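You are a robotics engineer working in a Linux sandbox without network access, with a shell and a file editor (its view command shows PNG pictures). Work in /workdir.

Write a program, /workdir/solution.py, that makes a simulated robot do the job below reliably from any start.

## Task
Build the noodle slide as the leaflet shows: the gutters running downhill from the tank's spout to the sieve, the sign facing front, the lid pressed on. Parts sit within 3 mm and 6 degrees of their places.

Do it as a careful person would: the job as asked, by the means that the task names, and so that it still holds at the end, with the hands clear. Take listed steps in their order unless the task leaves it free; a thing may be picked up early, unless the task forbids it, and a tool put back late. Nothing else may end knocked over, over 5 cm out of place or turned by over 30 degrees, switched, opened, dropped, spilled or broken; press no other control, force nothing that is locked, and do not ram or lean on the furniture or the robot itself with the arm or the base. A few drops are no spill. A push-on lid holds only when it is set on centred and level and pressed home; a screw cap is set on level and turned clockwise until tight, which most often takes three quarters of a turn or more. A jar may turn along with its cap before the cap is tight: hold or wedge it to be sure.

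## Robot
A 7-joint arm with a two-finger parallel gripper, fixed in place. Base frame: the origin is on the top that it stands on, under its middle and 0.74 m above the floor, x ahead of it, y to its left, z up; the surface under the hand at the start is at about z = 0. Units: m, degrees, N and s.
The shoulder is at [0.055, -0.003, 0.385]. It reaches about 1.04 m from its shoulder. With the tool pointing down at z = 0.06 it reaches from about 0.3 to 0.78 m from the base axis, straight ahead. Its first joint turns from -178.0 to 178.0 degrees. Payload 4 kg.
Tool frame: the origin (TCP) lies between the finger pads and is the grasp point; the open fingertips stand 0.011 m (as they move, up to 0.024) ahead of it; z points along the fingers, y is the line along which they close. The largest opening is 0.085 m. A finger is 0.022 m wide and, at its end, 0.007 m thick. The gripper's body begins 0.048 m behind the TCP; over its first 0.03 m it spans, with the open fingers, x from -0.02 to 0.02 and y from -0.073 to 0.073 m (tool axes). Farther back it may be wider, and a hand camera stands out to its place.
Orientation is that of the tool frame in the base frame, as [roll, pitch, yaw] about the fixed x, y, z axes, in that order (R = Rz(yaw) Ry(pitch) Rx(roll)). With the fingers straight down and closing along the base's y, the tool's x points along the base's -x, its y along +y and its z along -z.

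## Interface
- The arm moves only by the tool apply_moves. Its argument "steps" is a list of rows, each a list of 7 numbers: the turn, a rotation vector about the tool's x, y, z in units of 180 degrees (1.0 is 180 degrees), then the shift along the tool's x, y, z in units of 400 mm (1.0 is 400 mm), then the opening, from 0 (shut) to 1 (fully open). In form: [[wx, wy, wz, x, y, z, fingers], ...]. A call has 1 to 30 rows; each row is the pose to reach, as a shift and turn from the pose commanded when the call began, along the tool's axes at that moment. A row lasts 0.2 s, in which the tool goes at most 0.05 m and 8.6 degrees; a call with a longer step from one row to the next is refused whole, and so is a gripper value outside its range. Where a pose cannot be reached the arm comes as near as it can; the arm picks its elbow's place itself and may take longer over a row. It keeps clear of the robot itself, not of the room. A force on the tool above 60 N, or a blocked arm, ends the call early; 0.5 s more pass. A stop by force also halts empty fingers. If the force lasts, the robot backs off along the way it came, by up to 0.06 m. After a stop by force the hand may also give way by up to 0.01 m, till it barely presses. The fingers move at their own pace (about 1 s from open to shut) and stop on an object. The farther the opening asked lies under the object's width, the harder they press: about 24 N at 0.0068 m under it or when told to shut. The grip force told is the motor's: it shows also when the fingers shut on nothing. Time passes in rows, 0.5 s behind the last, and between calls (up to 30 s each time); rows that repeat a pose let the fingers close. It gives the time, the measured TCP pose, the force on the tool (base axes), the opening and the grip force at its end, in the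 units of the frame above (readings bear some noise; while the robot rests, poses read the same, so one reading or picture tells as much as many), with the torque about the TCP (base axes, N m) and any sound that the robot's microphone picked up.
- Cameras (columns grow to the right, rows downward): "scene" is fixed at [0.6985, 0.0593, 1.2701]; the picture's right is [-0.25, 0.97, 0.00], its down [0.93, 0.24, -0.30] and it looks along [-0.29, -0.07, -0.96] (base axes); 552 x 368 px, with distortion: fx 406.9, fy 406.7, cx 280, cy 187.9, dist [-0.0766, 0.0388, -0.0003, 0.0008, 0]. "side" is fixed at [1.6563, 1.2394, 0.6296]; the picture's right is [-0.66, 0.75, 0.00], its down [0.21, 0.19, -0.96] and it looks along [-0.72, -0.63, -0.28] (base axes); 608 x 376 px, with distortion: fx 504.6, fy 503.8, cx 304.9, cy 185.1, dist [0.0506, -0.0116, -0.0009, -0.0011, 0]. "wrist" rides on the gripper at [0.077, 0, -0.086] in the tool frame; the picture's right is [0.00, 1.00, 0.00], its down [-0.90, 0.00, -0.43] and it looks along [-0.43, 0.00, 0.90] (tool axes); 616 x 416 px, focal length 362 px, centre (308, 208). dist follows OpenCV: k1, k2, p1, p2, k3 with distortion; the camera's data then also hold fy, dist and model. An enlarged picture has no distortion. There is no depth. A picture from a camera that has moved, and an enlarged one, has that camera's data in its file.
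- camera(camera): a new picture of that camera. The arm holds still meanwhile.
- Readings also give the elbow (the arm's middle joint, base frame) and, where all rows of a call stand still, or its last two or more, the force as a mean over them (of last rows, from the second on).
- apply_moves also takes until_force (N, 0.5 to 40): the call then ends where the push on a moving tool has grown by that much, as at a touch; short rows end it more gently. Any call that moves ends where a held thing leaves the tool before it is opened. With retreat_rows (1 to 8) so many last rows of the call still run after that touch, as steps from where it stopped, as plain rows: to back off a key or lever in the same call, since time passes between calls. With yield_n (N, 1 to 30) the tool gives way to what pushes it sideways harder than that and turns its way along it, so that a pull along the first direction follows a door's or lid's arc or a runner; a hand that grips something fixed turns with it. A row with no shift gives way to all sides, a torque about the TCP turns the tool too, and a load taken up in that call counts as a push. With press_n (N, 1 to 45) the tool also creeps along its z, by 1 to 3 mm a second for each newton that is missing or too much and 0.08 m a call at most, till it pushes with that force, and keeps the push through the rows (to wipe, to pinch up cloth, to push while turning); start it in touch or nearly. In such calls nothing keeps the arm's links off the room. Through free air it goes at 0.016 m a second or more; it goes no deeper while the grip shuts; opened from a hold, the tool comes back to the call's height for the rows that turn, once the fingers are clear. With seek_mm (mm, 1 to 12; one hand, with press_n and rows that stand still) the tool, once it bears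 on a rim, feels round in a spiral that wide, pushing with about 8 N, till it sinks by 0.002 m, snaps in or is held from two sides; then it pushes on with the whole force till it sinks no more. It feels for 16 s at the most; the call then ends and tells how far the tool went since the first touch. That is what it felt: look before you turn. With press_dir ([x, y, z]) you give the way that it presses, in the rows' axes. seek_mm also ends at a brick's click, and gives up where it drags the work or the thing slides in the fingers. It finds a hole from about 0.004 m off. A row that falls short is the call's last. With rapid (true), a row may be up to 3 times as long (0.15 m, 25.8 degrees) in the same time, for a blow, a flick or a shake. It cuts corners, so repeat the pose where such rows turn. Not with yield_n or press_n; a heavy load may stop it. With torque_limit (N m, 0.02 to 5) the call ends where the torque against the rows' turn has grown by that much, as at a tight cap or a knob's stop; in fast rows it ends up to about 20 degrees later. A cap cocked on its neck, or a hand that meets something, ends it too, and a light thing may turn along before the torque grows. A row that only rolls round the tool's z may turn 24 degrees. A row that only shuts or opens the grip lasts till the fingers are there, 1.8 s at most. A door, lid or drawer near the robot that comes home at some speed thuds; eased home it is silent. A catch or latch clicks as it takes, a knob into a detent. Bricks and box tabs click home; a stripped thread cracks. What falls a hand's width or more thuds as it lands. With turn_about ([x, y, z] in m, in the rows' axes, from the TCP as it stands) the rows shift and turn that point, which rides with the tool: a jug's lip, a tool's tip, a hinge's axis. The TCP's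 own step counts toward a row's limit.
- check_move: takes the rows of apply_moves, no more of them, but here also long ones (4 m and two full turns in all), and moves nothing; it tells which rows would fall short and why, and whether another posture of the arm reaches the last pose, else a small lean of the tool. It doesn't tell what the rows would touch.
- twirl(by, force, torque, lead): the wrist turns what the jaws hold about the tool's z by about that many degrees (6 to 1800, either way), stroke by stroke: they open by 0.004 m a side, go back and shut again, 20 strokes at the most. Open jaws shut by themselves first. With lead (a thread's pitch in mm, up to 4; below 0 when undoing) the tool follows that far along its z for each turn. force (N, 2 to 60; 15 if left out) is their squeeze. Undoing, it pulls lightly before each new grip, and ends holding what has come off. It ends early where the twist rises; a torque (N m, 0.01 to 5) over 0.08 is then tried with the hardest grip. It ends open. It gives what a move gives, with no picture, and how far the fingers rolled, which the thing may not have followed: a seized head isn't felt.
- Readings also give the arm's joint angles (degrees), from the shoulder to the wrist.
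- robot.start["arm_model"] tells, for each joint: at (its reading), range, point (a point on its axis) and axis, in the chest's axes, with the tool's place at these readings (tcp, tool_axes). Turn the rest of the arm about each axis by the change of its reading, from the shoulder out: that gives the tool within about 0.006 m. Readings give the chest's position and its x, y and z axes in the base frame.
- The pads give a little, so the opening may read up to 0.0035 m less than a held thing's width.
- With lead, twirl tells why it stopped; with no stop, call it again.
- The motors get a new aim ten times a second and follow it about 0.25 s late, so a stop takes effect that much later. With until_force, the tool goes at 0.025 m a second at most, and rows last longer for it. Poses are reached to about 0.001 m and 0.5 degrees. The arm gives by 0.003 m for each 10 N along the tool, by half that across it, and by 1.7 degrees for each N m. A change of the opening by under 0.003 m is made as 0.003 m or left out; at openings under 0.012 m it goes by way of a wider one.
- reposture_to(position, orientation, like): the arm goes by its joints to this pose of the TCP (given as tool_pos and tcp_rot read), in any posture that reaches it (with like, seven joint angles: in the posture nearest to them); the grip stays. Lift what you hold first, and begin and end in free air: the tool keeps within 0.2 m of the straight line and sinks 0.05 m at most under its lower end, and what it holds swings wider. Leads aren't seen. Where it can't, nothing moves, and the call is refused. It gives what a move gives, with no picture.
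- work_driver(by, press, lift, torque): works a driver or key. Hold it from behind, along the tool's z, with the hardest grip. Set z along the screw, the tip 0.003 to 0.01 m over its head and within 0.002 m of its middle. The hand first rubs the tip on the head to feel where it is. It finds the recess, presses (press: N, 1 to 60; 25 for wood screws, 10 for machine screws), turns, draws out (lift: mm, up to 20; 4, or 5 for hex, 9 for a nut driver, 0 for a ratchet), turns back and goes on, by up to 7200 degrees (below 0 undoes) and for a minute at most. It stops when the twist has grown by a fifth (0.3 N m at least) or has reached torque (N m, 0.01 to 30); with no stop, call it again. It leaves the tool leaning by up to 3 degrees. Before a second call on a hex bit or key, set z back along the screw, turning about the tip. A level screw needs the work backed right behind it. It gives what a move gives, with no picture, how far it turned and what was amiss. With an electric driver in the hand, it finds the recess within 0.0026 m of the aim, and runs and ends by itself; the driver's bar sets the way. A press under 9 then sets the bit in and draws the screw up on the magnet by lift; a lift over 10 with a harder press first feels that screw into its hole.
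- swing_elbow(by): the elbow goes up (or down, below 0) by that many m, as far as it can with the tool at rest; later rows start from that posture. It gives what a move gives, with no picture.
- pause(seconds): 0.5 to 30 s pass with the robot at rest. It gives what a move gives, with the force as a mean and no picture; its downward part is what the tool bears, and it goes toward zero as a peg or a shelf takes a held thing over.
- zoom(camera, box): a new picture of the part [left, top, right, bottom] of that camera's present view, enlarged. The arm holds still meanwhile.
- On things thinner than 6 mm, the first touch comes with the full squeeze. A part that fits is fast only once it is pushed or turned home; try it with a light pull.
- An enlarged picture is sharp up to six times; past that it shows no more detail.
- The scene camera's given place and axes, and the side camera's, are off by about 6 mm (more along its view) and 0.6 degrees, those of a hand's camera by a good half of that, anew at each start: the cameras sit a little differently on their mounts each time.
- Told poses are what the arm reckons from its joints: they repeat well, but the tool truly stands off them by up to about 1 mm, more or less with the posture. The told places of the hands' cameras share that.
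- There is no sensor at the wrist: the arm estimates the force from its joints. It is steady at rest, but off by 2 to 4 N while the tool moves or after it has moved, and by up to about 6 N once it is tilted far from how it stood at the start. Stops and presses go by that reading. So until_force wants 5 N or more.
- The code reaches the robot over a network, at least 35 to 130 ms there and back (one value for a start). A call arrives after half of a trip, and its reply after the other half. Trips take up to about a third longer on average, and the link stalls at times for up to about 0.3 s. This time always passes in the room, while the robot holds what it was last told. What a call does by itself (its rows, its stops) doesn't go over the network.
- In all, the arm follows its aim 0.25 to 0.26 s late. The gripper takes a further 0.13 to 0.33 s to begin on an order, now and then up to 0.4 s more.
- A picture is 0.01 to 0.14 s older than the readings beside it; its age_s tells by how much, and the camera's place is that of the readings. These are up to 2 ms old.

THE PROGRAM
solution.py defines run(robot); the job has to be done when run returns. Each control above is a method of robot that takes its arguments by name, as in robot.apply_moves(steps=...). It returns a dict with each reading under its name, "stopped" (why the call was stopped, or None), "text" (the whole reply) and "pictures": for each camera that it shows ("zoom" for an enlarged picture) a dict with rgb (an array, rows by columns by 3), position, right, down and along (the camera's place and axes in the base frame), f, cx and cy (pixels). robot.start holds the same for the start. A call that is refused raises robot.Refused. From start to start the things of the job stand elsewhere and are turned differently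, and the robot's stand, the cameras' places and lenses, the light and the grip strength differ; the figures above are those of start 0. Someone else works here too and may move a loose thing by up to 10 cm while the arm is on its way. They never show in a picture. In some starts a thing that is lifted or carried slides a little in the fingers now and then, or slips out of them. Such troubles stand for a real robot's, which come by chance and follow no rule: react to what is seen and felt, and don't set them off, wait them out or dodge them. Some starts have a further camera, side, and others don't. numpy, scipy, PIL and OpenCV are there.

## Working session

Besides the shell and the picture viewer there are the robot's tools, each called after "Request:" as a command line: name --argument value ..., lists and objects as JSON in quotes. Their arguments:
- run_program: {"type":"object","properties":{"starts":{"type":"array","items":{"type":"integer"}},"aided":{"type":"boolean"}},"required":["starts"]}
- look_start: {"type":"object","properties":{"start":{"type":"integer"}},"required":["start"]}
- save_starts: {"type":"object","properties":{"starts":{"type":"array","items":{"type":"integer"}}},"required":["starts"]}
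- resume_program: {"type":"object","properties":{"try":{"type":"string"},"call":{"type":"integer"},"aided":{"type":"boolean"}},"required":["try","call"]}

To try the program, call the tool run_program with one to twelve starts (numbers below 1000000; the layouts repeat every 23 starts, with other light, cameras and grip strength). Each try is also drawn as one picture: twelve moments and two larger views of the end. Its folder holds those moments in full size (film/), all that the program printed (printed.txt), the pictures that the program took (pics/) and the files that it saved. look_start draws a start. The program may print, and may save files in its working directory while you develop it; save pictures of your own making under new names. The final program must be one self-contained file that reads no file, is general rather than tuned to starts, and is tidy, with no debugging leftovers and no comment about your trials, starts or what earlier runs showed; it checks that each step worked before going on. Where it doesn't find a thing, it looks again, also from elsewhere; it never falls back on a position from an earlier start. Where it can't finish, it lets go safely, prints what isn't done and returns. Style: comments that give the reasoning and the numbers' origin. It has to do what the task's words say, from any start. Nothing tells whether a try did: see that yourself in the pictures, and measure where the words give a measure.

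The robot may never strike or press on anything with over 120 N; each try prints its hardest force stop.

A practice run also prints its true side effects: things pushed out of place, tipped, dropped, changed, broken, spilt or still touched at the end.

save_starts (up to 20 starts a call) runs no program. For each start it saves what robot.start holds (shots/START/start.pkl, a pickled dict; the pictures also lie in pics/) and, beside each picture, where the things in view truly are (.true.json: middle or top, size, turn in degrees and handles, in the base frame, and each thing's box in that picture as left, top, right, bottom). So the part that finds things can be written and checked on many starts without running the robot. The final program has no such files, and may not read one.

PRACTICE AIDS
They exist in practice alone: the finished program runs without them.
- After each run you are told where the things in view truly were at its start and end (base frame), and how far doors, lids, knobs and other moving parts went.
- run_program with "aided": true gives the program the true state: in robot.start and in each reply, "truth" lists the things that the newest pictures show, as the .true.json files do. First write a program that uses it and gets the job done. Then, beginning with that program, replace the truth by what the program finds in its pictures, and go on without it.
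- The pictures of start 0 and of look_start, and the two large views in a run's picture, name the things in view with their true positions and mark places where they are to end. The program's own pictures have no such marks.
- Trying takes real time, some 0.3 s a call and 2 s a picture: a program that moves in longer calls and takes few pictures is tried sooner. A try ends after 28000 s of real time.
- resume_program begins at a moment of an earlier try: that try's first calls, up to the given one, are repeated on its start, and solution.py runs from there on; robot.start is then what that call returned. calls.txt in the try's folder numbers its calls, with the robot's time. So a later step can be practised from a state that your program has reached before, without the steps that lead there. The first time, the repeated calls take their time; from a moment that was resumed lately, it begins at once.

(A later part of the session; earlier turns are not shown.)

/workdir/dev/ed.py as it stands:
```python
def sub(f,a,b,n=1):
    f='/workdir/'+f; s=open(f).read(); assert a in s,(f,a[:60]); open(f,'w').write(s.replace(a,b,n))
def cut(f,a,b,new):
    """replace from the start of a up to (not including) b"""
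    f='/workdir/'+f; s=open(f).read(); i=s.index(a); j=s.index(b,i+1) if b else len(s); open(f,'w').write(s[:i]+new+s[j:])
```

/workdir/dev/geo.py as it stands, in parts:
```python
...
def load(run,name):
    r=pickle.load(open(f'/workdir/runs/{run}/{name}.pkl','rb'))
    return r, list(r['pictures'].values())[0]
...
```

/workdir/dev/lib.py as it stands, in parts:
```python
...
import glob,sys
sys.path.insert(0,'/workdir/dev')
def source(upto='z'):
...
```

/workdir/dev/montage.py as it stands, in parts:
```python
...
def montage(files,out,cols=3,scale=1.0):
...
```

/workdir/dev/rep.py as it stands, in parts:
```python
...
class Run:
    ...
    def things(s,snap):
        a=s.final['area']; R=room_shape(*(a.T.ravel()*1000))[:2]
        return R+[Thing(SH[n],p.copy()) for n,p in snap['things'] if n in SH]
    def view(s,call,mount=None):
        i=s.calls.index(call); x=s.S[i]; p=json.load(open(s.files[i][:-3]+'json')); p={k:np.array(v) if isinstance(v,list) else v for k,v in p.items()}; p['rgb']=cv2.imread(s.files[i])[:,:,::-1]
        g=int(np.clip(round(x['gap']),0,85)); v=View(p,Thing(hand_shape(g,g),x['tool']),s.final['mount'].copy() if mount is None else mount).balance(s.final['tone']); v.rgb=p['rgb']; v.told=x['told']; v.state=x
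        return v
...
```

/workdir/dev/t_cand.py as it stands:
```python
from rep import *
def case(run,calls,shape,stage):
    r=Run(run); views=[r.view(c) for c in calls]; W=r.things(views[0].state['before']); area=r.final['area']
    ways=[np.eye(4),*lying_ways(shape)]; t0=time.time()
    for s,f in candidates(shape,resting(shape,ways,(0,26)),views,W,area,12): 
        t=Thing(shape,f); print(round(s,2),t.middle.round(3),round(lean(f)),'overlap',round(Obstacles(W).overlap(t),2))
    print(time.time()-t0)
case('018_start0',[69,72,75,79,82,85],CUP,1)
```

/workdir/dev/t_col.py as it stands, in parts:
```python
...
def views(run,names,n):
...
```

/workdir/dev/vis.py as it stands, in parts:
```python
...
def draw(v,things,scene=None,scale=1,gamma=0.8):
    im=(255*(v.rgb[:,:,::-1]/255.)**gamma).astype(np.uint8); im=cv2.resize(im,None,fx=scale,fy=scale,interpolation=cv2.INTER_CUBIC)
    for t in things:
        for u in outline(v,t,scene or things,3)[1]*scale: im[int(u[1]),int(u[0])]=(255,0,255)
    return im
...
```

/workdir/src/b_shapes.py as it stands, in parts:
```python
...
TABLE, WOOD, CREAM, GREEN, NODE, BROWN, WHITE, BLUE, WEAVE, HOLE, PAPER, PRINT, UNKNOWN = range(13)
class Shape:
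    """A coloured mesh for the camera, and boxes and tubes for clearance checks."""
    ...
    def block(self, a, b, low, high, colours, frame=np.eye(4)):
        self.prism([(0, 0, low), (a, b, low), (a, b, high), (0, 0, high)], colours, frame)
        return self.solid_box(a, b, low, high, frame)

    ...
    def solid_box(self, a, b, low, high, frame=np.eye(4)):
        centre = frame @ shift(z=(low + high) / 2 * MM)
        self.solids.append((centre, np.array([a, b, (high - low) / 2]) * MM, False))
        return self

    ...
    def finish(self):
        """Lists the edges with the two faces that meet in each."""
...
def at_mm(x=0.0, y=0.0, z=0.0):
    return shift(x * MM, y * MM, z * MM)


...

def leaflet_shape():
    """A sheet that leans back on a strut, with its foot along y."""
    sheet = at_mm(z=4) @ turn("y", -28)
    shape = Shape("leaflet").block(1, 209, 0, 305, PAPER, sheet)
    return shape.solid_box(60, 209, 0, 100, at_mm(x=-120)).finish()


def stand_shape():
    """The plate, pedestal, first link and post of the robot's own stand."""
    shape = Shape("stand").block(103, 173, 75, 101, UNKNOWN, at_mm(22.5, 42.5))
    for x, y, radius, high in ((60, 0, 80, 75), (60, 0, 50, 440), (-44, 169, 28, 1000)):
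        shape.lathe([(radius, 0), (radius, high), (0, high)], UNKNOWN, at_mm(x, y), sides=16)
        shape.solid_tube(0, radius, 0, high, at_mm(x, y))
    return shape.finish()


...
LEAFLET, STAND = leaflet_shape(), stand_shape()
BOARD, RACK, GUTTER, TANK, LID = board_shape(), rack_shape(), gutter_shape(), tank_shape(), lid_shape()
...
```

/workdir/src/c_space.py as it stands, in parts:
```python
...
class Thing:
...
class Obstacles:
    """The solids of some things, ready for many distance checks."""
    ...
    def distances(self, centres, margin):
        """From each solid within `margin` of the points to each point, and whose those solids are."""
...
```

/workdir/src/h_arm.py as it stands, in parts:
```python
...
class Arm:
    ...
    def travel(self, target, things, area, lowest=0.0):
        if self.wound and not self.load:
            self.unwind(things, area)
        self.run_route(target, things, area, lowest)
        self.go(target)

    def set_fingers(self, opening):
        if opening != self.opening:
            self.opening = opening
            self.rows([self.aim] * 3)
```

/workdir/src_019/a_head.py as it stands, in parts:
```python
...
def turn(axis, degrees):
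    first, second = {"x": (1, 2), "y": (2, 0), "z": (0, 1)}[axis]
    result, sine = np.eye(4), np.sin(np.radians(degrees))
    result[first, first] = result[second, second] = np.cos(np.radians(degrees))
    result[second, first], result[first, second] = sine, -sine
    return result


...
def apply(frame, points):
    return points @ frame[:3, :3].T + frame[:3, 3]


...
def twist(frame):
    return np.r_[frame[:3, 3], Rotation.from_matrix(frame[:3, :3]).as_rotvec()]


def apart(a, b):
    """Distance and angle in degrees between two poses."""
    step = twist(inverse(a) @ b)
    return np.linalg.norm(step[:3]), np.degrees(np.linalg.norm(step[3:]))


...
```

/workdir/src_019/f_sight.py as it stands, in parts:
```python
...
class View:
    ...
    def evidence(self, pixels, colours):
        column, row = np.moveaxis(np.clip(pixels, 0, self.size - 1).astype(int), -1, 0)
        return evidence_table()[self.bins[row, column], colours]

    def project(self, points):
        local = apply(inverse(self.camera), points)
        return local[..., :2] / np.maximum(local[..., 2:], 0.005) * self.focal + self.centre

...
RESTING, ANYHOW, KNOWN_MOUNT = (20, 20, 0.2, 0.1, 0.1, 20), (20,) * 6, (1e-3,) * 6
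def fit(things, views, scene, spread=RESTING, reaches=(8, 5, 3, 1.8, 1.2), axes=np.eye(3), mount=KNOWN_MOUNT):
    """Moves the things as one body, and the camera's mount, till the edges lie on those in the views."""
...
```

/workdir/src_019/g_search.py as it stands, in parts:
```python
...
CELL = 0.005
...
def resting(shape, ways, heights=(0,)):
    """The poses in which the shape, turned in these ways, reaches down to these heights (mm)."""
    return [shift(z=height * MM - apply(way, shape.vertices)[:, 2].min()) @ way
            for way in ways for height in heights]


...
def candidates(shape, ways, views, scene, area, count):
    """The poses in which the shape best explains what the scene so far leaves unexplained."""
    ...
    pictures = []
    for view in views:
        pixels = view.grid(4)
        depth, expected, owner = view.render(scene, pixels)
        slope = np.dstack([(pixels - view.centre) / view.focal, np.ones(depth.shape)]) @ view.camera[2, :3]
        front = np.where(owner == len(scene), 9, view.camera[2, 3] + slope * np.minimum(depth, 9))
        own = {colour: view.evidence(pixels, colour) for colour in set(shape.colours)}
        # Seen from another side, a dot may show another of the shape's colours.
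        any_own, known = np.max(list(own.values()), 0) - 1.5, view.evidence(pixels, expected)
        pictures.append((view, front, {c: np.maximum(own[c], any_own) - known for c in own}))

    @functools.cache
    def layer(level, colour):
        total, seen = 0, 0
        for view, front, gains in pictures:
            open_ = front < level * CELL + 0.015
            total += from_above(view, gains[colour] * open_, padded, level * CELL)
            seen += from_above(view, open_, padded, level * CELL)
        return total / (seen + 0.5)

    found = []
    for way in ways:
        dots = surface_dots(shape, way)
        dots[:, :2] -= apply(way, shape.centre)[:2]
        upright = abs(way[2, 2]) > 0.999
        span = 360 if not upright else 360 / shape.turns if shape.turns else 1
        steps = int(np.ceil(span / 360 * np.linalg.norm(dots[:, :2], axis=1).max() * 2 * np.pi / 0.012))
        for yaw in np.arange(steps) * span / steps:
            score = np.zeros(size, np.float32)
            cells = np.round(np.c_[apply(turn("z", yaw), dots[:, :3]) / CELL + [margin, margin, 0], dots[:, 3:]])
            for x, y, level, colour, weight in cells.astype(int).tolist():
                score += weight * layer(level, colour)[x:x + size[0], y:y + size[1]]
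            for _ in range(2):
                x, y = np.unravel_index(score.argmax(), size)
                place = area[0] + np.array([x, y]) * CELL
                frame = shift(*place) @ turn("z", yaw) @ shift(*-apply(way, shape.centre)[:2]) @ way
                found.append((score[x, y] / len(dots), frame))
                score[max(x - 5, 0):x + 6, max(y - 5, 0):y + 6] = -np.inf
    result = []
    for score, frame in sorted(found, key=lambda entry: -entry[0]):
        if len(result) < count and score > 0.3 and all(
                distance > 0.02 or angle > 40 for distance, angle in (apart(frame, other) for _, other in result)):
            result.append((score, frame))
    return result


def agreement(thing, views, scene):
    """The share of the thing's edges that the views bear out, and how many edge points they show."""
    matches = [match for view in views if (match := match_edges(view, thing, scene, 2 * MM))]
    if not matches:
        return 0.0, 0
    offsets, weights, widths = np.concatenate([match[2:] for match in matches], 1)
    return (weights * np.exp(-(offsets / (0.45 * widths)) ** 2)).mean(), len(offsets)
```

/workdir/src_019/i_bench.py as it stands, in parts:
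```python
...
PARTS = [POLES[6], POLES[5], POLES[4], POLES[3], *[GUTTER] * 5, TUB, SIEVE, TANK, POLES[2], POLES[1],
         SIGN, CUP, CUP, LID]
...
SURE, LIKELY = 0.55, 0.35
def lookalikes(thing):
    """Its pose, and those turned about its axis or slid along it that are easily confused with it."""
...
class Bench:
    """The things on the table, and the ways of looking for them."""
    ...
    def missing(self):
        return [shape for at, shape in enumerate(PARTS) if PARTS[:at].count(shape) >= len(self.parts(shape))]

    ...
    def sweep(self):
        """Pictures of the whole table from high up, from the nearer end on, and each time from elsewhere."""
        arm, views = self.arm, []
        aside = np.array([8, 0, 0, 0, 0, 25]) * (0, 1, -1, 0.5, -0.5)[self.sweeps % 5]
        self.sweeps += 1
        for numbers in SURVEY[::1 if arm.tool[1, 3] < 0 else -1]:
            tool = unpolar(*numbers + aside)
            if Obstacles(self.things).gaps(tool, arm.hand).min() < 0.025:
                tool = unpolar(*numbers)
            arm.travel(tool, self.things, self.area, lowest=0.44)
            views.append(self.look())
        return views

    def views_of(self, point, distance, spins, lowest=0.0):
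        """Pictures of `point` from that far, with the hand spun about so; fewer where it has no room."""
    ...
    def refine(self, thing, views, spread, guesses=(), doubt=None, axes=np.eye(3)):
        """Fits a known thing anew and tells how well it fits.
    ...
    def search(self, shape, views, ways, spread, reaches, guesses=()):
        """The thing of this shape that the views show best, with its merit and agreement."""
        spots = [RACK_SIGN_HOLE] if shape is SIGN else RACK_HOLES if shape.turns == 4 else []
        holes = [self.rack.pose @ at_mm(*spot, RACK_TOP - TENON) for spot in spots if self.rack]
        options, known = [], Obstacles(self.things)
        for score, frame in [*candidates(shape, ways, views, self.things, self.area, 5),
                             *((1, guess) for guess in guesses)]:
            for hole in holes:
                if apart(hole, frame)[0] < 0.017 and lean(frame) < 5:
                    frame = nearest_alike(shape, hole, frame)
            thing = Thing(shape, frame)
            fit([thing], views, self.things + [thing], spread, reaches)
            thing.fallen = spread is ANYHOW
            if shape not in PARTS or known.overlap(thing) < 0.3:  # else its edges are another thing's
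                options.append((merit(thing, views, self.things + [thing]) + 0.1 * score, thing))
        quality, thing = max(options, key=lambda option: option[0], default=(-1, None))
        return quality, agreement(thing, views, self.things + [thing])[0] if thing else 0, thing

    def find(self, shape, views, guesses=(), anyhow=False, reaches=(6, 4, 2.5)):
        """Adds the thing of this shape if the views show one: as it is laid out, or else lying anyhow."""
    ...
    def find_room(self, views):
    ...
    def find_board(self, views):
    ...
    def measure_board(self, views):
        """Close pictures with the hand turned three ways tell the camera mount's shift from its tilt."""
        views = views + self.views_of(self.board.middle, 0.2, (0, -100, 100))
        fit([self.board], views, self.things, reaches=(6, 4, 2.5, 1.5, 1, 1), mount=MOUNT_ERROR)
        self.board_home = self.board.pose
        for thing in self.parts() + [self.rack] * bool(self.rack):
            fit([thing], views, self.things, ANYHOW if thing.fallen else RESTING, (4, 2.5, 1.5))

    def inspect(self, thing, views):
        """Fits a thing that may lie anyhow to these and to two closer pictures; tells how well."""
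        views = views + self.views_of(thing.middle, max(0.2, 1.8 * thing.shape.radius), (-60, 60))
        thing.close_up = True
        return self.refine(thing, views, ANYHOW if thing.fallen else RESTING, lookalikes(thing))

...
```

```bash
cd /workdir; cat dev/rep.py; cat > /tmp/e2.py <<'EOF'
import sys; sys.path.insert(0,'/workdir/dev')
from ed import *
sub('src/g_search.py','''        any_own, known = np.max(list(own.values()), 0) - 1.5, view.evidence(pixels, expected)
''','''        any_own, known = np.max(list(own.values()), 0) - 1.5, view.evidence(pixels, expected)
        # In the shade, the leaflet's paper passes for white.
        known = np.where(expected == PAPER, np.maximum(known, view.evidence(pixels, WHITE)), known)
''')
sub('src/g_search.py','''    found = []
    for way in ways:
''','''    @functools.cache
    def taken(level):
        cells = np.indices(size).reshape(2, -1).T * CELL + area[0]
        points, solids = np.c_[cells, np.full(len(cells), level * CELL)], Obstacles(scene)
        return np.concatenate([(solids.distances(some, 0)[0] < 0).any(0)
                               for some in np.array_split(points, size[0])]).reshape(size)

    found = []
    for way in ways:
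''')
sub('src/g_search.py','''            score = np.zeros(size, np.float32)
''','''            score = np.where(taken(round(apply(way, shape.centre)[2] / CELL)), -np.inf, 0).astype(np.float32)
''')
sub('src/g_search.py','for _ in range(2):\n                x, y = np.unravel','for _ in range(3):\n                x, y = np.unravel')
cut('src/g_search.py','    result = []\n    for score, frame in sorted(found','def agreement','''    result = []
    for score, frame in sorted(found, key=lambda entry: -entry[0]):
        middle = apply(frame, shape.centre)
        rivals = [(np.linalg.norm(apply(other, shape.centre) - middle), apart(frame, other)[1]) for _, other in result]
        # After the best ones come a few from other places, in case those all belong to one false find.
        if score > 0.3 and len(result) < count + 2 and all(
                distance > 0.07 or len(result) < count and (distance > 0.02 or angle > 40)
                for distance, angle in rivals):
            result.append((score, frame))
    return result


''')
EOF
python /tmp/e2.py; export OMP_NUM_THREADS=1 OPENBLAS_NUM_THREADS=1; cd dev; python t_cand.py
```

```text
from vis import *
SH={s.name:s for s in [BOARD,RACK,GUTTER,TANK,LID,SIGN,CUP,TUB,SIEVE,LEAFLET,STAND,*POLES.values()]}
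class Run:
    def __init__(s,name):
        s.dir=sorted(glob.glob(f'/workdir/runs/{name}*'))[0]; s.S=pickle.load(open(s.dir+'/state.pkl','rb')); s.files=[f for f in sorted(glob.glob(s.dir+'/pics/*_wrist.png'),key=lambda f:int(f.split('/')[-1].split('_')[0])) if '/000_' not in f]
        s.files=s.files[-len(s.S):]; s.calls=[x['call'] for x in s.S]; s.final=s.S[-1]['after']
    def things(s,snap):
        a=s.final['area']; R=room_shape(*(a.T.ravel()*1000))[:2]
        return R+[Thing(SH[n],p.copy()) for n,p in snap['things'] if n in SH]
    def view(s,call,mount=None):
        i=s.calls.index(call); x=s.S[i]; p=json.load(open(s.files[i][:-3]+'json')); p={k:np.array(v) if isinstance(v,list) else v for k,v in p.items()}; p['rgb']=cv2.imread(s.files[i])[:,:,::-1]
        g=int(np.clip(round(x['gap']),0,85)); v=View(p,Thing(hand_shape(g,g),x['tool']),s.final['mount'].copy() if mount is None else mount).balance(s.final['tone']); v.rgb=p['rgb']; v.told=x['told']; v.state=x
        return v
    def show(s,call,which='after',scale=1):
        v=s.view(call); W=s.things(v.state[which]); 
        if v.state['load'] and which=='before':
            t=min((t for t in W if t.shape.name==v.state['load'][0]),key=lambda t:0); 
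        im=draw(v,W[3:],W,scale); cv2.putText(im,str(call),(5,18),0,.6,(0,255,255),1); return im
def world_at(r,call):
    """best known poses of all things in that picture"""
    v=r.view(call); i=r.calls.index(call); survey=len(v.state['before']['things'])<5 or i<9
    W=r.things(r.S[9]['before'] if survey else v.state['before']); shown=[]
    for name,pre,post,q in ([] if survey else v.state['fits']):
        t=shown[0] if shown else min((t for t in W if t.shape.name==name),key=lambda t:np.linalg.norm(t.pose[:3,3]-pre[:3,3]))
        if not shown and v.state['load'] and v.state.get('after'):
            A=r.things(v.state['after']); c=[k for k,t in enumerate(W) if t.shape.name==name]; t=W[max(c,key=lambda k:np.abs(A[k].pose-W[k].pose).max()-10*np.linalg.norm(A[k].pose[:3,3]-post[:3,3]))]
        t.pose=post; shown=[t]
    return v,W,shown
def fitted(r,call,scale=1):
    v=r.view(call); W=r.things(v.state['before']); shown=[]
    for name,pre,post,q in v.state['fits']:
        t=min((t for t in W if t.shape.name==name),key=lambda t:np.linalg.norm(t.pose[:3,3]-pre[:3,3])); t.pose=post; shown.append(t)
    im=draw(v,W[3:],W,scale); cv2.putText(im,f'{call} '+' '.join(f'{f[3]:.2f}' for f in v.state['fits']),(5,18),0,.6,(0,255,255),1); return im
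if __name__=='__main__':
    r=Run(sys.argv[2]); calls=[int(a) for a in sys.argv[3:]]
    if not calls: print(r.calls); sys.exit()
    montage([fitted(r,min(r.calls,key=lambda c:abs(c-k))) for k in calls],f'/workdir/view/{sys.argv[1]}.png',2 if len(calls) in (2,4) else 3,1.25 if len(calls) in (1,2,4) else .85)
2.6 [ 0.015 -0.2    0.051] 90 overlap 0.33
2.6 [ 0.02  -0.2    0.051] 90 overlap 0.31
2.59 [ 0.025 -0.2    0.05 ] 180 overlap 0.32
2.56 [ 0.02  -0.2    0.051] 90 overlap 0.43
2.54 [ 0.02  -0.2    0.051] 90 overlap 0.34
2.49 [ 0.01  -0.2    0.051] 90 overlap 0.43
2.45 [ 0.04  -0.195  0.051] 90 overlap 0.18
2.44 [ 0.015 -0.2    0.051] 90 overlap 0.43
2.42 [ 0.015 -0.195  0.051] 90 overlap 0.35
2.42 [ 0.025 -0.205  0.05 ] 0 overlap 0.4
2.41 [ 0.025 -0.205  0.051] 90 overlap 0.4
2.35 [ 0.02  -0.205  0.024] 180 overlap 0.45
2.33 [0.535 0.115 0.025] 90 overlap 0.0
0.5990798473358154
```

```bash
cd /workdir; export OMP_NUM_THREADS=1 OPENBLAS_NUM_THREADS=1; python dev/rep.py a 018_start0 69 72 75 79 82 85; grep -n "find leaflet" runs/01[78]*/log.txt
```

```text
runs/017_start1/log.txt:27:   find leaflet [71.6 -390.8 -3.4 | -0.0 0.0 -0.9]
runs/017_start2/log.txt:27:   find leaflet [83.9 -413.6 -3.4 | -0.0 -0.0 -0.9]
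runs/017_start3/log.txt:27:   find leaflet [79.2 -380.0 -3.5 | -0.0 0.0 0.1]
runs/018_start0/log.txt:26:   find leaflet [87.9 -418.4 -3.4 | 0.0 -0.0 -3.3]
runs/018_start3/log.txt:27:   find leaflet [78.9 -380.3 -3.4 | -0.0 0.0 0.0]
runs/018_start4/log.txt:30:   find leaflet [90.0 -358.7 -3.4 | -0.0 -0.0 2.5]
runs/018_start5/log.txt:27:   find leaflet [116.5 -459.0 -3.5 | 0.0 -0.0 -0.3]
```

View /workdir/view/a.png

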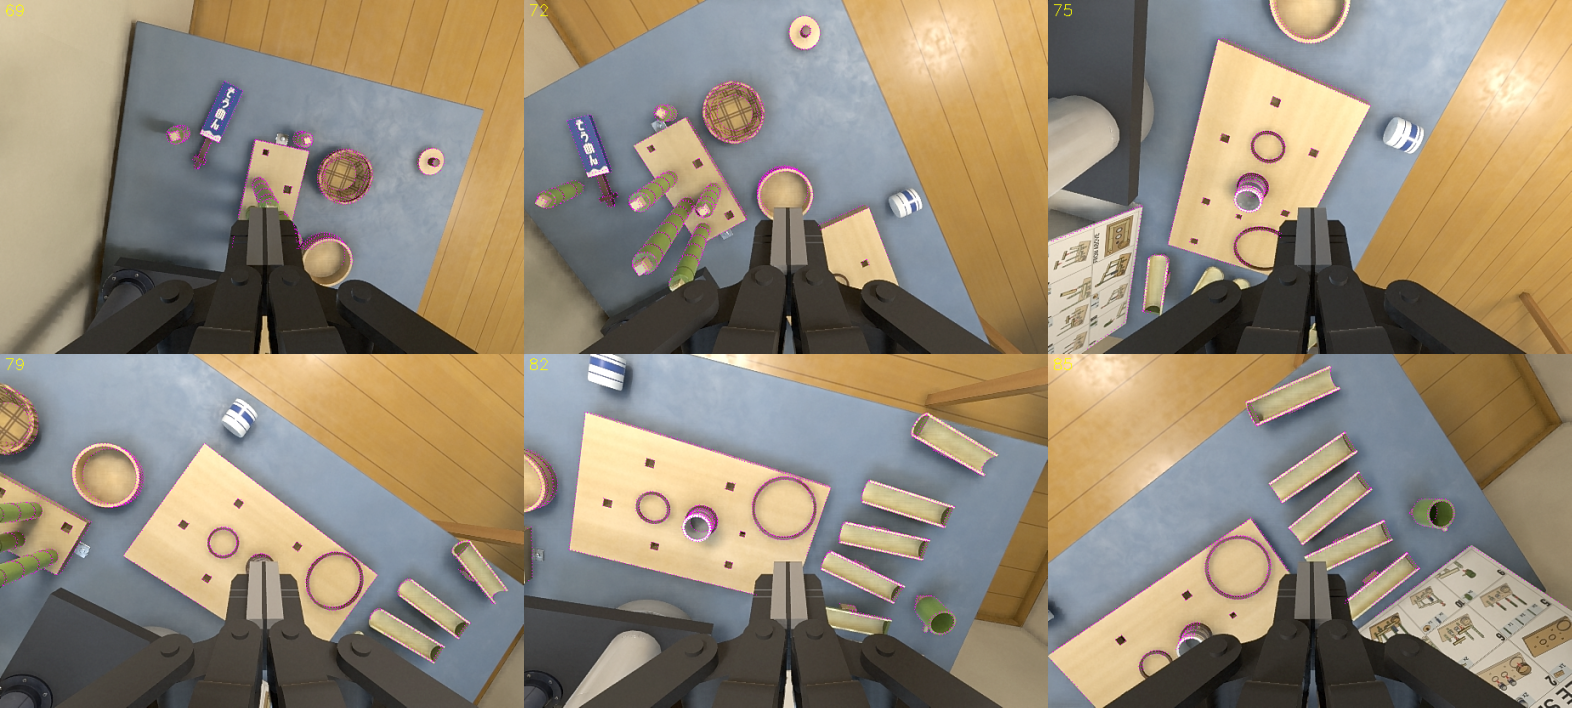

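```bash
cd /workdir; export OMP_NUM_THREADS=1 OPENBLAS_NUM_THREADS=1; cat > /tmp/z.py <<'EOF'
import sys; sys.path.insert(0,'/workdir/dev')
from rep import *
r=Run('018_start0'); v=r.view(75); im=np.ascontiguousarray(v.rgb[:,:,::-1]); 
p=v.project(np.array([[0.02,-0.2,0.051],[0.02,-0.2,0.0]])); 
im=cv2.resize(im,None,fx=3,fy=3,interpolation=cv2.INTER_CUBIC)
for q in p: cv2.circle(im,tuple((q*3).astype(int)),6,(0,0,255),2)
a=im[500:1248,0:750]
b=cv2.imread('/workdir/start0/pics/000_scene.png'); b=cv2.resize(b[:200,0:300],(1122,748),interpolation=cv2.INTER_CUBIC)
cv2.imwrite('/workdir/view/a.png',np.hstack([a,b]))
EOF
python /tmp/z.py
```

```text
(no output)
```

View /workdir/view/a.png

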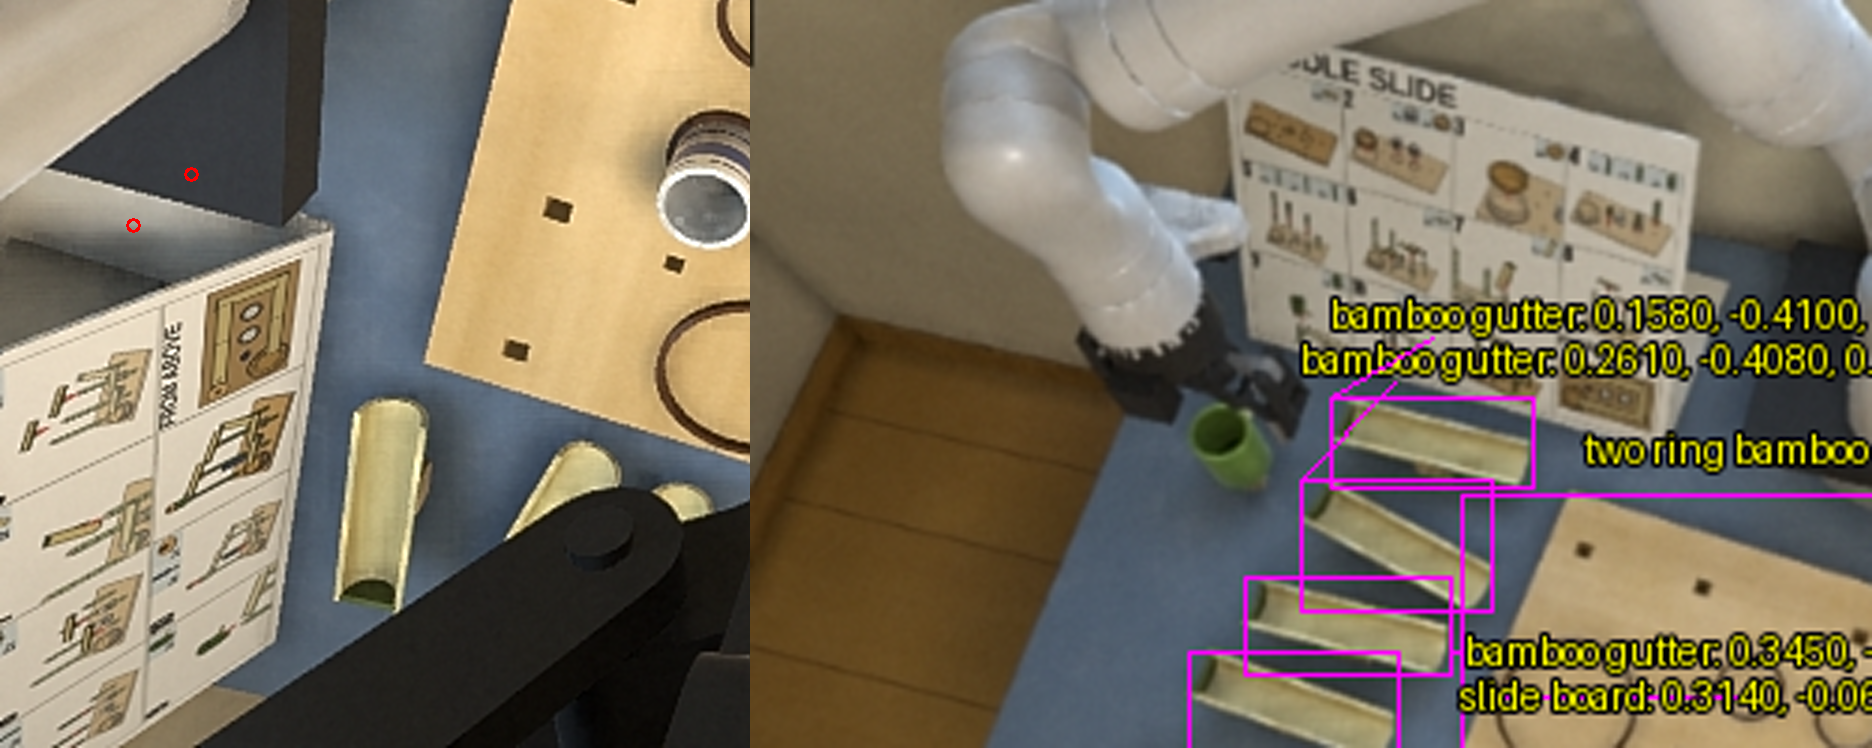

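```bash
cd /workdir; export OMP_NUM_THREADS=1 OPENBLAS_NUM_THREADS=1; cat > /tmp/e3.py <<'EOF'
import sys; sys.path.insert(0,'/workdir/dev')
from ed import *
cut('src/b_shapes.py','def leaflet_shape','def stand_shape','''def leaflet_shape():
    """A sheet that leans back over a flat base, with its foot along y."""
    shape = Shape("leaflet").block(1, 209, 0, 305, PAPER, at_mm(z=0.5) @ turn("y", -28))
    shape.block(80, 209, 0, 3, PAPER, at_mm(x=-80))
    return shape.solid_box(60, 209, 0, 100, at_mm(x=-120)).finish()


''')
EOF
python /tmp/e3.py; cd dev; cat > t_leaf.py <<'EOF'
from rep import *
ims=[]
for n in ['017_start1','017_start2','017_start3','018_start0','018_start4','018_start5']:
    r=Run(n); views=[r.view(c) for c in r.calls[:6]]; W=r.things(r.S[9]['before'])
    b=Bench.__new__(Bench); b.things=[t for t in W if t.shape in (STAND,BOARD) or t.shape.name in('table','wall')]; b.area=r.final['area']; b.rack=None
    old=[t for t in W if t.shape is LEAFLET][0]
    t=b.find(LEAFLET,views,reaches=(15,10,6,3)); print(n,twist(t.pose)[[0,1,5]]*[1000,1000,57.3],twist(old.pose)[[0,1,5]]*[1000,1000,57.3],agreement(t,views,b.things))
EOF
python t_leaf.py; python t_cand.py; cat > /tmp/s.py <<'EOF'
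import sys,glob,pickle; sys.path.insert(0,'/workdir/dev')
import numpy as np
for f in sorted(glob.glob('/workdir/runs/01[6789]*/stock*.pkl')):
    d=pickle.load(open(f,'rb'))
    if all(p is not None for p in d['parts'][:15]): print(f[14:],[ (t['name'][:9],t['tilt']) for t in d['truth'] if 'pole' in t['name']])
EOF
python /tmp/s.py
```

```text
017_start1 [  72.702  -390.2456   -0.8146] [  71.6049 -390.7666   -0.8915] (np.float64(0.8155800647554567), 268)
017_start2 [  84.8567 -413.1935   -0.9067] [  83.9352 -413.6267   -0.8838] (np.float64(0.8033268855177901), 274)
017_start3 [  80.0533 -379.7546    0.1747] [  79.1896 -380.0363    0.0733] (np.float64(0.8051091173461249), 263)
018_start0 [  88.9486 -418.069    -3.3581] [  87.9022 -418.3612   -3.3449] (np.float64(0.8266901864164268), 293)
018_start4 [  90.819  -358.5826    2.5165] [  89.9587 -358.654     2.4569] (np.float64(0.7592930711605822), 268)
018_start5 [ 162.6507 -480.0779  -14.3196] [ 116.5041 -459.0019   -0.345 ] (np.float64(0.20511426494702298), 422)
2.6 [ 0.015 -0.2    0.051] 90 overlap 0.33
2.6 [ 0.02  -0.2    0.051] 90 overlap 0.31
2.59 [ 0.025 -0.2    0.05 ] 180 overlap 0.32
2.56 [ 0.02  -0.2    0.051] 90 overlap 0.43
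2.54 [ 0.02  -0.2    0.051] 90 overlap 0.34
2.49 [ 0.01  -0.2    0.051] 90 overlap 0.43
2.44 [ 0.015 -0.2    0.051] 90 overlap 0.43
2.42 [ 0.015 -0.195  0.051] 90 overlap 0.35
2.41 [ 0.025 -0.205  0.05 ] 0 overlap 0.4
2.38 [ 0.02  -0.205  0.051] 90 overlap 0.46
2.37 [ 0.04  -0.195  0.051] 90 overlap 0.18
2.35 [ 0.02  -0.205  0.024] 180 overlap 0.45
2.33 [0.535 0.115 0.025] 90 overlap 0.0
0.54972243309021
017_start1/stock464.pkl [('one ring ', 0), ('two ring ', 0), ('three rin', 0), ('four ring', 0), ('five ring', 0), ('six ring ', 0)]
017_start1/stock505.pkl [('one ring ', 0), ('two ring ', 0), ('three rin', 0), ('four ring', 0), ('five ring', 0), ('six ring ', 0)]
017_start1/stock581.pkl [('one ring ', 0), ('two ring ', 0), ('three rin', 0), ('four ring', 0), ('five ring', 0), ('six ring ', 0)]
017_start2/stock429.pkl [('one ring ', 0), ('two ring ', 0), ('three rin', 0), ('four ring', 0), ('five ring', 0), ('six ring ', 0)]
017_start2/stock522.pkl [('one ring ', 0), ('two ring ', 0), ('three rin', 0), ('four ring', 0), ('five ring', 0), ('six ring ', 0)]
018_start0/stock511.pkl [('one ring ', 0), ('two ring ', 0), ('three rin', 0), ('four ring', 0), ('five ring', 0), ('six ring ', 0)]
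018_start0/stock600.pkl [('one ring ', 0), ('two ring ', 0), ('three rin', 0), ('four ring', 0), ('five ring', 0), ('six ring ', 0)]
018_start3/stock475.pkl [('one ring ', 0), ('two ring ', 0), ('three rin', 0), ('four ring', 0), ('five ring', 0), ('six ring ', 0)]
018_start3/stock519.pkl [('one ring ', 0), ('two ring ', 0), ('three rin', 0), ('four ring', 0), ('five ring', 0), ('six ring ', 0)]
018_start3/stock566.pkl [('one ring ', 0), ('two ring ', 0), ('three rin', 0), ('four ring', 0), ('five ring', 0), ('six ring ', 0)]
018_start3/stock614.pkl [('one ring ', 0), ('two ring ', 0), ('three rin', 0), ('four ring', 0), ('five ring', 0), ('six ring ', 0)]
018_start3/stock662.pkl [('one ring ', 0), ('two ring ', 0), ('three rin', 0), ('four ring', 0), ('five ring', 0), ('six ring ', 0)]
018_start3/stock711.pkl [('one ring ', 0), ('two ring ', 0), ('three rin', 0), ('four ring', 0), ('five ring', 0), ('six ring ', 0)]
018_start3/stock758.pkl [('one ring ', 0), ('two ring ', 0), ('three rin', 0), ('four ring', 0), ('five ring', 0), ('six ring ', 0)]
018_start4/stock840.pkl [('one ring ', 0), ('two ring ', 0), ('three rin', 0), ('four ring', 0), ('five ring', 0), ('six ring ', 180)]
018_start4/stock909.pkl [('one ring ', 0), ('two ring ', 0), ('three rin', 0), ('four ring', 0), ('five ring', 0), ('six ring ', 180)]
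018_start5/stock537.pkl [('one ring ', 0), ('two ring ', 0), ('three rin', 0), ('four ring', 0), ('five ring', 0), ('six ring ', 0)]
```

```bash
cd /workdir; export OMP_NUM_THREADS=1 OPENBLAS_NUM_THREADS=1; cat > /tmp/z.py <<'EOF'
import sys; sys.path.insert(0,'/workdir/dev')
from rep import *
ims=[]
for n,cs in (('018_start0',[75,82,85]),('018_start5',None)):
    r=Run(n); W=r.things(r.S[9]['before'])
    for c in cs or r.calls[:3]:
        v=r.view(c); im=draw(v,[t for t in W if t.shape is LEAFLET],W,1)
        for q in v.project(np.array([[0.02,-0.2,0.051]])): cv2.circle(im,tuple((q).astype(int)),6,(0,0,255),2)
        ims.append(im)
montage(ims,'/workdir/view/a.png',3,1)
EOF
python /tmp/z.py
```

```text
(no output)
```

View /workdir/view/a.png

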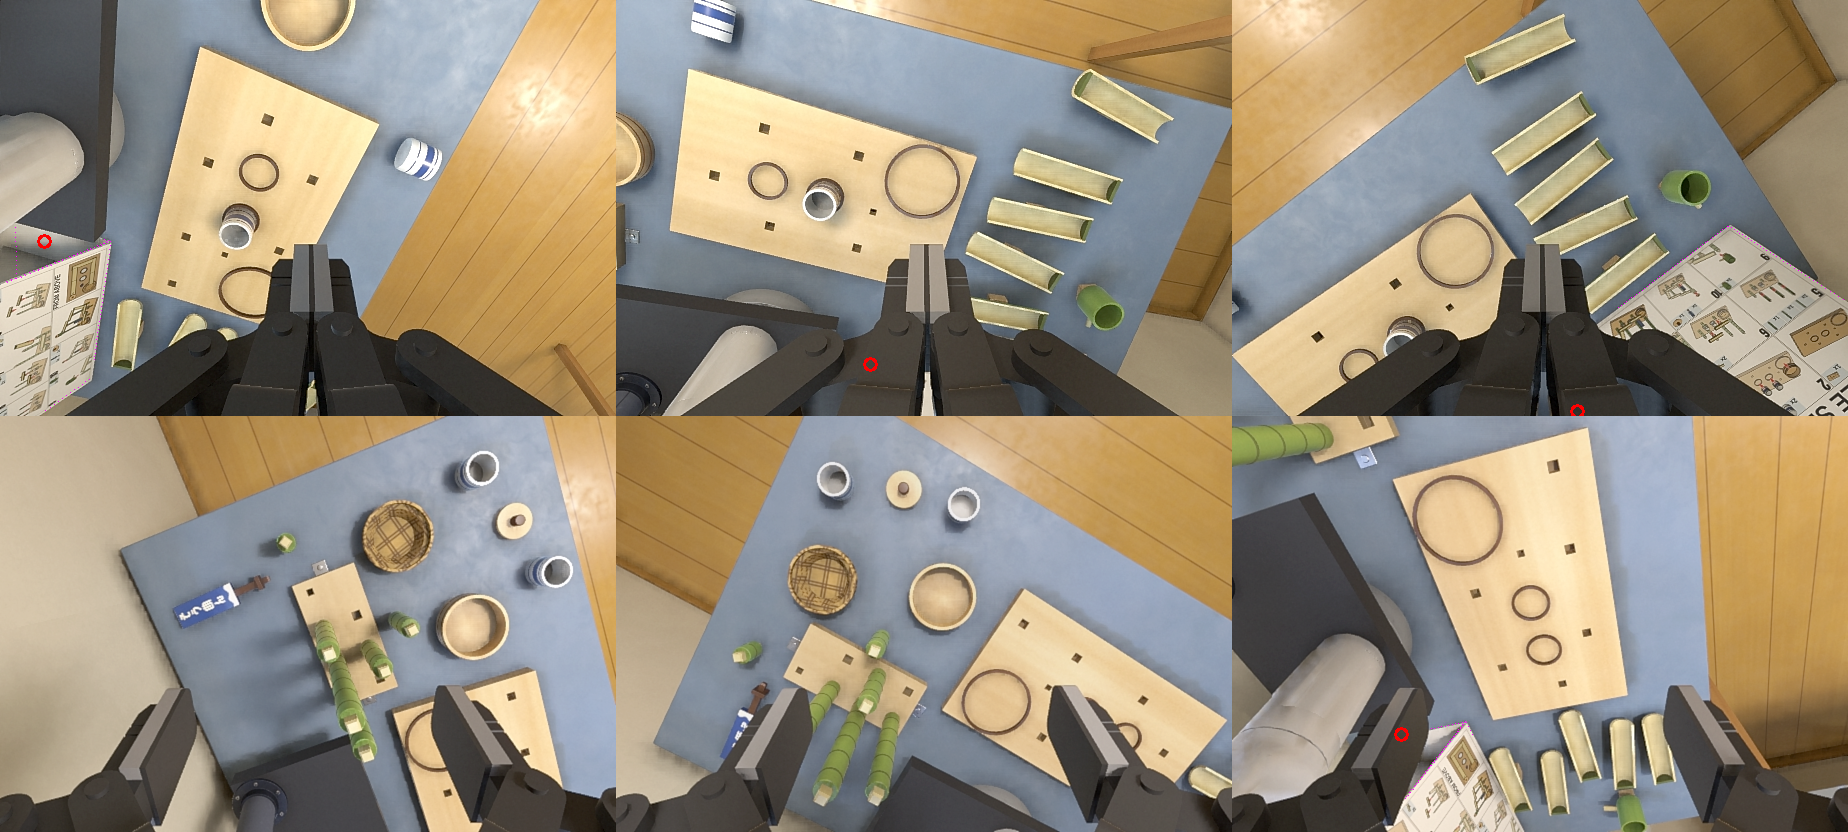

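```bash
cd /workdir; export OMP_NUM_THREADS=1 OPENBLAS_NUM_THREADS=1; cat > /tmp/e3.py <<'EOF'
import sys; sys.path.insert(0,'/workdir/dev')
from ed import *
cut('src/b_shapes.py','def leaflet_shape','def stand_shape','''def leaflet_shape():
    """A sheet that leans back on a strut, with its foot along y."""
    sheet = at_mm(z=4) @ turn("y", -28)
    shape = Shape("leaflet").block(1, 209, 0, 305, PAPER, sheet)
    return shape.solid_box(60, 209, 0, 100, at_mm(x=-120)).finish()


''')
sub('src/g_search.py','len(result) < count + 2','len(result) < 2 * count')
sub('src/g_search.py','After the best ones come a few from','After the best ones come as many from')
EOF
python /tmp/e3.py; ls runs | sed 's/.*_start//' | sort -n | uniq -c | tr '\n' ' '; ls runs/*/state.pkl | tr '\n' ' '; cd dev; cat > t_leaf.py <<'EOF'
from rep import *
for n in sys.argv[1:]:
  try:
    r=Run(n); views=[r.view(c) for c in r.calls[:6]]; W=r.things(r.S[9]['before'])
  except Exception as e: print(n,'x'); continue
  T=[t for t in W if t.shape in (STAND,BOARD) or t.shape.name in('table','wall')]
  old=[t for t in W if t.shape is LEAFLET][0]; out=[]
  for s,f in candidates(LEAFLET,resting(LEAFLET,[np.eye(4)]),views,T,r.final['area'],5):
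      t=Thing(LEAFLET,f); fit([t],views,T+[t],RESTING,(15,10,6,3)); out.append(f'{s:.2f}/{agreement(t,views,T+[t])[0]:.2f}'+('*' if apart(t.pose,old.pose)[0]<.01 else ''))
  print(n,' '.join(out),flush=True)
EOF

```

```text
      5 0      12 1       3 2       6 3       3 4       2 5       1 6       1 7       1 8       1 10 runs/011_start1/state.pkl runs/012_start1/state.pkl runs/013_start1/state.pkl runs/014_start1/state.pkl runs/015_start0/state.pkl runs/015_start2/state.pkl runs/015_start3/state.pkl runs/015_start4/state.pkl runs/016_start0/state.pkl runs/016_start1/state.pkl runs/017_start1/state.pkl runs/017_start2/state.pkl runs/017_start3/state.pkl runs/018_start0/state.pkl runs/018_start3/state.pkl runs/018_start4/state.pkl runs/018_start5/state.pkl runs/019_start0/state.pkl 
```

```bash
cd /workdir/dev; export OMP_NUM_THREADS=1 OPENBLAS_NUM_THREADS=1; python t_leaf.py 017_start1 017_start2 017_start3 018_start0 018_start4 018_start5 015_start4 016_start0
```

```text
017_start1 2.59/0.80* 2.24/0.62* 2.09/0.56 2.02/0.58 2.00/0.14 1.58/0.14 1.52/0.13 1.45/0.11 1.42/0.15 1.38/0.16
017_start2 2.62/0.77* 2.17/0.54 2.14/0.17 2.07/0.77* 1.99/0.54 1.74/0.11 1.69/0.13 1.44/0.10 1.40/0.14 1.39/0.13
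017_start3 2.44/0.77* 2.18/0.12 2.16/0.77* 2.04/0.13 2.04/0.13 1.78/0.15 1.49/0.14 1.49/0.15 1.34/0.15 1.29/0.09
018_start0 2.76/0.78* 2.26/0.51 2.13/0.49 1.99/0.52* 1.98/0.17 1.59/0.08 1.57/0.13 1.49/0.24 1.41/0.14 1.14/0.21
018_start4 2.86/0.74* 2.28/0.74* 2.25/0.55 2.24/0.74* 2.13/0.63 1.62/0.12 1.56/0.13 1.47/0.11 1.36/0.12 1.33/0.07
018_start5 2.54/0.19 2.31/0.29 2.29/0.14 2.25/0.69* 2.20/0.12 1.73/0.16 1.68/0.11 1.43/0.10 1.43/0.12 1.39/0.17
015_start4 2.88/0.76* 2.29/0.76* 2.26/0.57 2.14/0.65 2.10/0.50* 1.62/0.15 1.58/0.11 1.56/0.12 1.39/0.12 1.17/0.14
016_start0 2.79/0.78* 2.34/0.53 2.13/0.49 2.12/0.28 2.11/0.78* 1.59/0.09 1.55/0.08 1.48/0.24 1.47/0.10 1.28/0.12
```

```bash
cd /workdir; export OMP_NUM_THREADS=1 OPENBLAS_NUM_THREADS=1; cat > /tmp/z.py <<'EOF'
import sys; sys.path.insert(0,'/workdir/dev')
from rep import *
ims=[]
r=Run('018_start5'); W=r.things(r.S[9]['before']); views=[r.view(c) for c in r.calls[:6]]
T=[t for t in W if t.shape in (STAND,BOARD) or t.shape.name in('table','wall')]
C=candidates(LEAFLET,resting(LEAFLET,[np.eye(4)]),views,T,r.final['area'],5)
for s,f in C[:5]: print(s,twist(f)[[0,1,5]]*[1000,1000,57.3])
t=Thing(LEAFLET,C[0][1])
for v in views[3:]:
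    ims.append(draw(v,[t],T+[t],1))
montage(ims,'/workdir/view/a.png',3,1)
EOF
python /tmp/z.py
```

```text
2.5368602 [ 175.7554 -455.9288   -8.7811]
2.3103802 [ 171.5944 -465.        0.    ]
2.2901762 [ 156.2211 -422.6982    5.8541]
2.2509933 [ 126.501  -446.3443    2.927 ]
2.1992133 [ 164.2718 -503.088   -14.6352]
```

View /workdir/view/a.png

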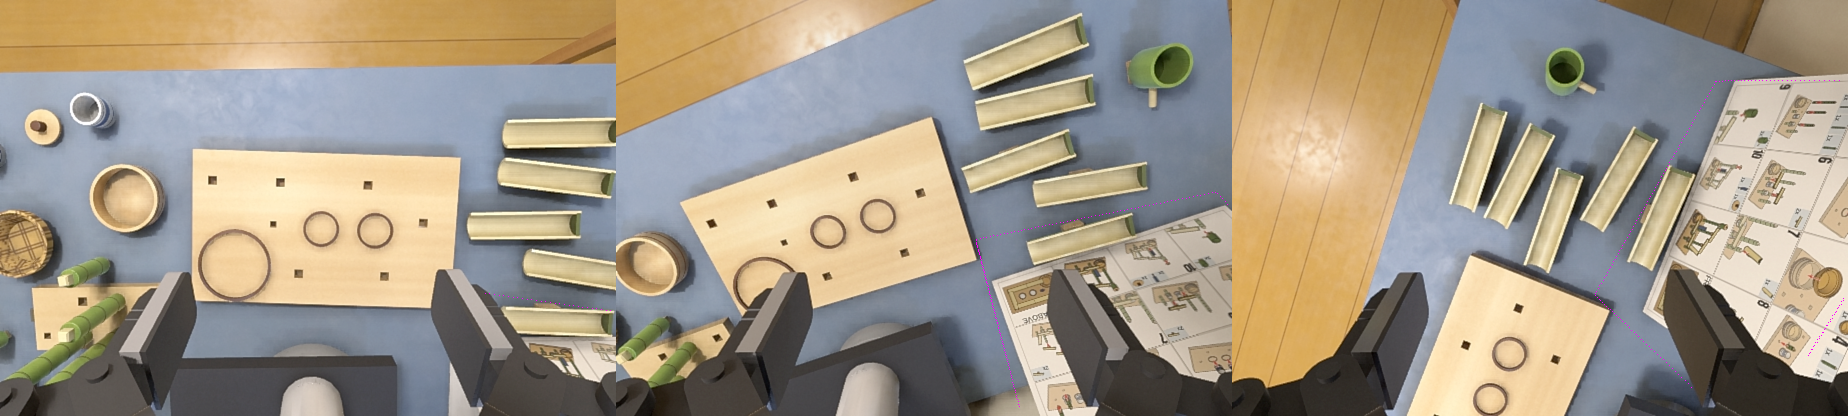

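```bash
cd /workdir; export OMP_NUM_THREADS=1 OPENBLAS_NUM_THREADS=1; cat > /tmp/e4.py <<'EOF'
import sys; sys.path.insert(0,'/workdir/dev')
from ed import *
sub('src/i_bench.py','''        for score, frame in [*candidates(shape, ways, views, self.things, self.area, 5),
''','''        count = 5 if shape in PARTS else 15  # the parts beside the rack or the leaflet blur their outline
        for score, frame in [*candidates(shape, ways, views, self.things, self.area, count),
''')
sub('src/i_bench.py','''            arm.travel(tool, self.things, self.area, lowest=0.44)
''','''            arm.travel(tool, self.things, self.area, lowest=0.44)
            arm.set_fingers(85)  # open, they hide least
''')
# survey: split off
cut('src/i_bench.py','    def inspect(',None,'''    def close_views(self, thing):
        return self.views_of(thing.middle, max(0.2, 1.8 * thing.shape.radius), (-60, 60))

    def confirm(self, thing, views):
        """Fits a new find to these and to two closer pictures; forgets it if they don't bear it out."""
        spread, thing.close_up = ANYHOW if thing.fallen else RESTING, True
        quality = self.refine(thing, views + self.close_views(thing), spread, lookalikes(thing))
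        if quality < LIKELY:
            self.things.remove(thing)
        return quality

    def survey(self, views, guesses):
        """Finds whatever isn't known; `guesses` are things as they may well be."""
        first = not self.table
        if first:
            self.find_room(views)
        if self.board not in self.things:
            self.find_board(views)
        self.leaflet = self.leaflet or self.find(LEAFLET, views, reaches=(15, 10, 6, 3))
        self.rack = self.rack or self.find(RACK, views)
        found = [self.find(shape, views, [guess.pose for guess in guesses if guess.shape is shape], not first)
                 for shape in self.missing()]
        if self.board_home is None:
            if self.rack:  # which way round it stands shows once its poles are known
                self.refine(self.rack, views, RESTING, lookalikes(self.rack))
            self.measure_board(views)
        for thing in found:
            if thing and not first:
                self.confirm(thing, views)
''')
EOF
python /tmp/e4.py; grep -n "STOCK\|NOTE\|TROUBLE\|refine\|find" runs/018_start5/log.txt | sed -n '/#507/,$p' | head -5; awk '/#50[5-9] /{f=1} f' runs/018_start5/log.txt | grep -v "  #\|   at" | head -40
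```

```text
   feel True left [-0.1 0.0 14.6 | 0.0 0.0 0.1]
   feel True left [2.7 3.0 23.4 | 0.0 -0.6 0.3]
   refine tank q=0.86 [-1.5 -0.5 0.0 | -0.0 0.0 -1.1] 
   board [-0.5 0.6 0.2 | -0.2 0.2 -0.0] agree 0.94 172
   refine lid q=0.77 [0.3 0.2 0.5 | 0.2 -0.3 -0.4] 
 STOCK
NOTE search tank 1 merit -0.08 agree 0.23 [405.2 158.9 271.6 | 0.1 0.1 -93.3] 
NOTE search tank 14 merit -0.05 agree 0.26 [404.2 159.0 275.8 | -1.5 -0.5 -92.5] 
NOTE search tank 56 merit -1.00 agree 0.00 None 
NOTE search tank 63 merit 0.14 agree 0.22 [400.4 167.4 364.9 | -61.6 166.6 -14.7] 
   find tank None
NOTE search lid 1 merit 0.71 agree 0.74 [404.9 159.6 344.2 | 0.1 0.1 -95.3] 
   find lid [404.9 159.6 344.2 | 0.1 0.1 -95.3]
   refine lid q=0.68 [-0.2 0.1 0.3 | 0.0 -0.0 -2.0] 
NOTE stock done 16 missing ['tank'] cpu 105
STEP tank on the 6-ring pole cpu 105
!! TROUBLE in choose it isn't to be found
 STOCK
NOTE search tank 1 merit 0.63 agree 0.64 [404.4 159.9 271.5 | 0.2 0.0 -92.4] 
   find tank [404.4 159.9 271.5 | 0.2 0.0 -92.4]
   refine tank q=0.65 [0.2 -0.1 0.2 | 0.0 -0.0 -0.3] 
   refine 6-ring pole q=0.67 [-0.0 0.6 -0.9 | -0.0 0.1 -7.4]  TRUE-err [ 0.7  0.4 -1. ] yaw -6.9 tilt 0
NOTE stock done 15 missing [] cpu 114
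STEP 6-ring pole in its hole cpu 114
 PICK 6-ring pole [404.7 159.7 10.5 | 0.1 0.1 -99.9] opening 47 polar [28.67  0.61  0.16 -4.95 44.66  6.45]
   refine 6-ring pole q=0.82 [-0.1 0.5 0.5 | 0.6 -0.5 0.7]  TRUE-err [-0.5 -0.6 -0.4] yaw -6.2 tilt 0
   feel False left [0.2 0.0 -0.4 | 0.3 -0.0 0.3]
   refine 6-ring pole q=0.82 [-0.8 -0.5 -0.5 | -0.4 0.6 -2.3]  TRUE-err [ 0.1 -0.2 -1. ] yaw -8.5 tilt 0
   refine 6-ring pole q=0.82 [0.2 -0.5 0.1 | -0.0 0.1 0.1]  TRUE-err [ 0.3 -0.1 -0.1] yaw -8.5 tilt 0
 PUT 6-ring pole on board 1
!! TROUBLE in put the hand can't put it there as it holds it
 PUT 6-ring pole on rack 54
   refine 6-ring pole q=0.83 [0.3 -0.4 0.1 | -0.3 -0.2 -0.4]  TRUE-err [-0.4  0.9 -0.7] yaw -9.0 tilt 0
   refine rack q=1.00 [-0.4 -0.1 0.4 | -0.1 0.1 -0.2] 
   board [0.0 0.0 0.0 | 0.0 0.0 0.0] agree 0.46 81
   refine 6-ring pole q=0.83 [0.0 0.1 0.0 | 0.0 -0.0 -0.1]  TRUE-err [-0.2  0.5 -0.3] yaw -9.2 tilt 0
   refine rack q=1.00 [-0.0 0.1 -0.3 | 0.1 -0.1 -0.0] 
   board [0.0 0.0 0.0 | 0.0 0.0 0.0] agree 0.39 112
   feel True left [-0.0 0.4 23.3 | 0.1 -0.3 -0.1]
   refine 6-ring pole q=0.83 [-1.3 -1.2 0.5 | -0.4 0.5 0.1]  TRUE-err [-0.3 -0.4 -0.6] yaw -7.1 tilt 0
```

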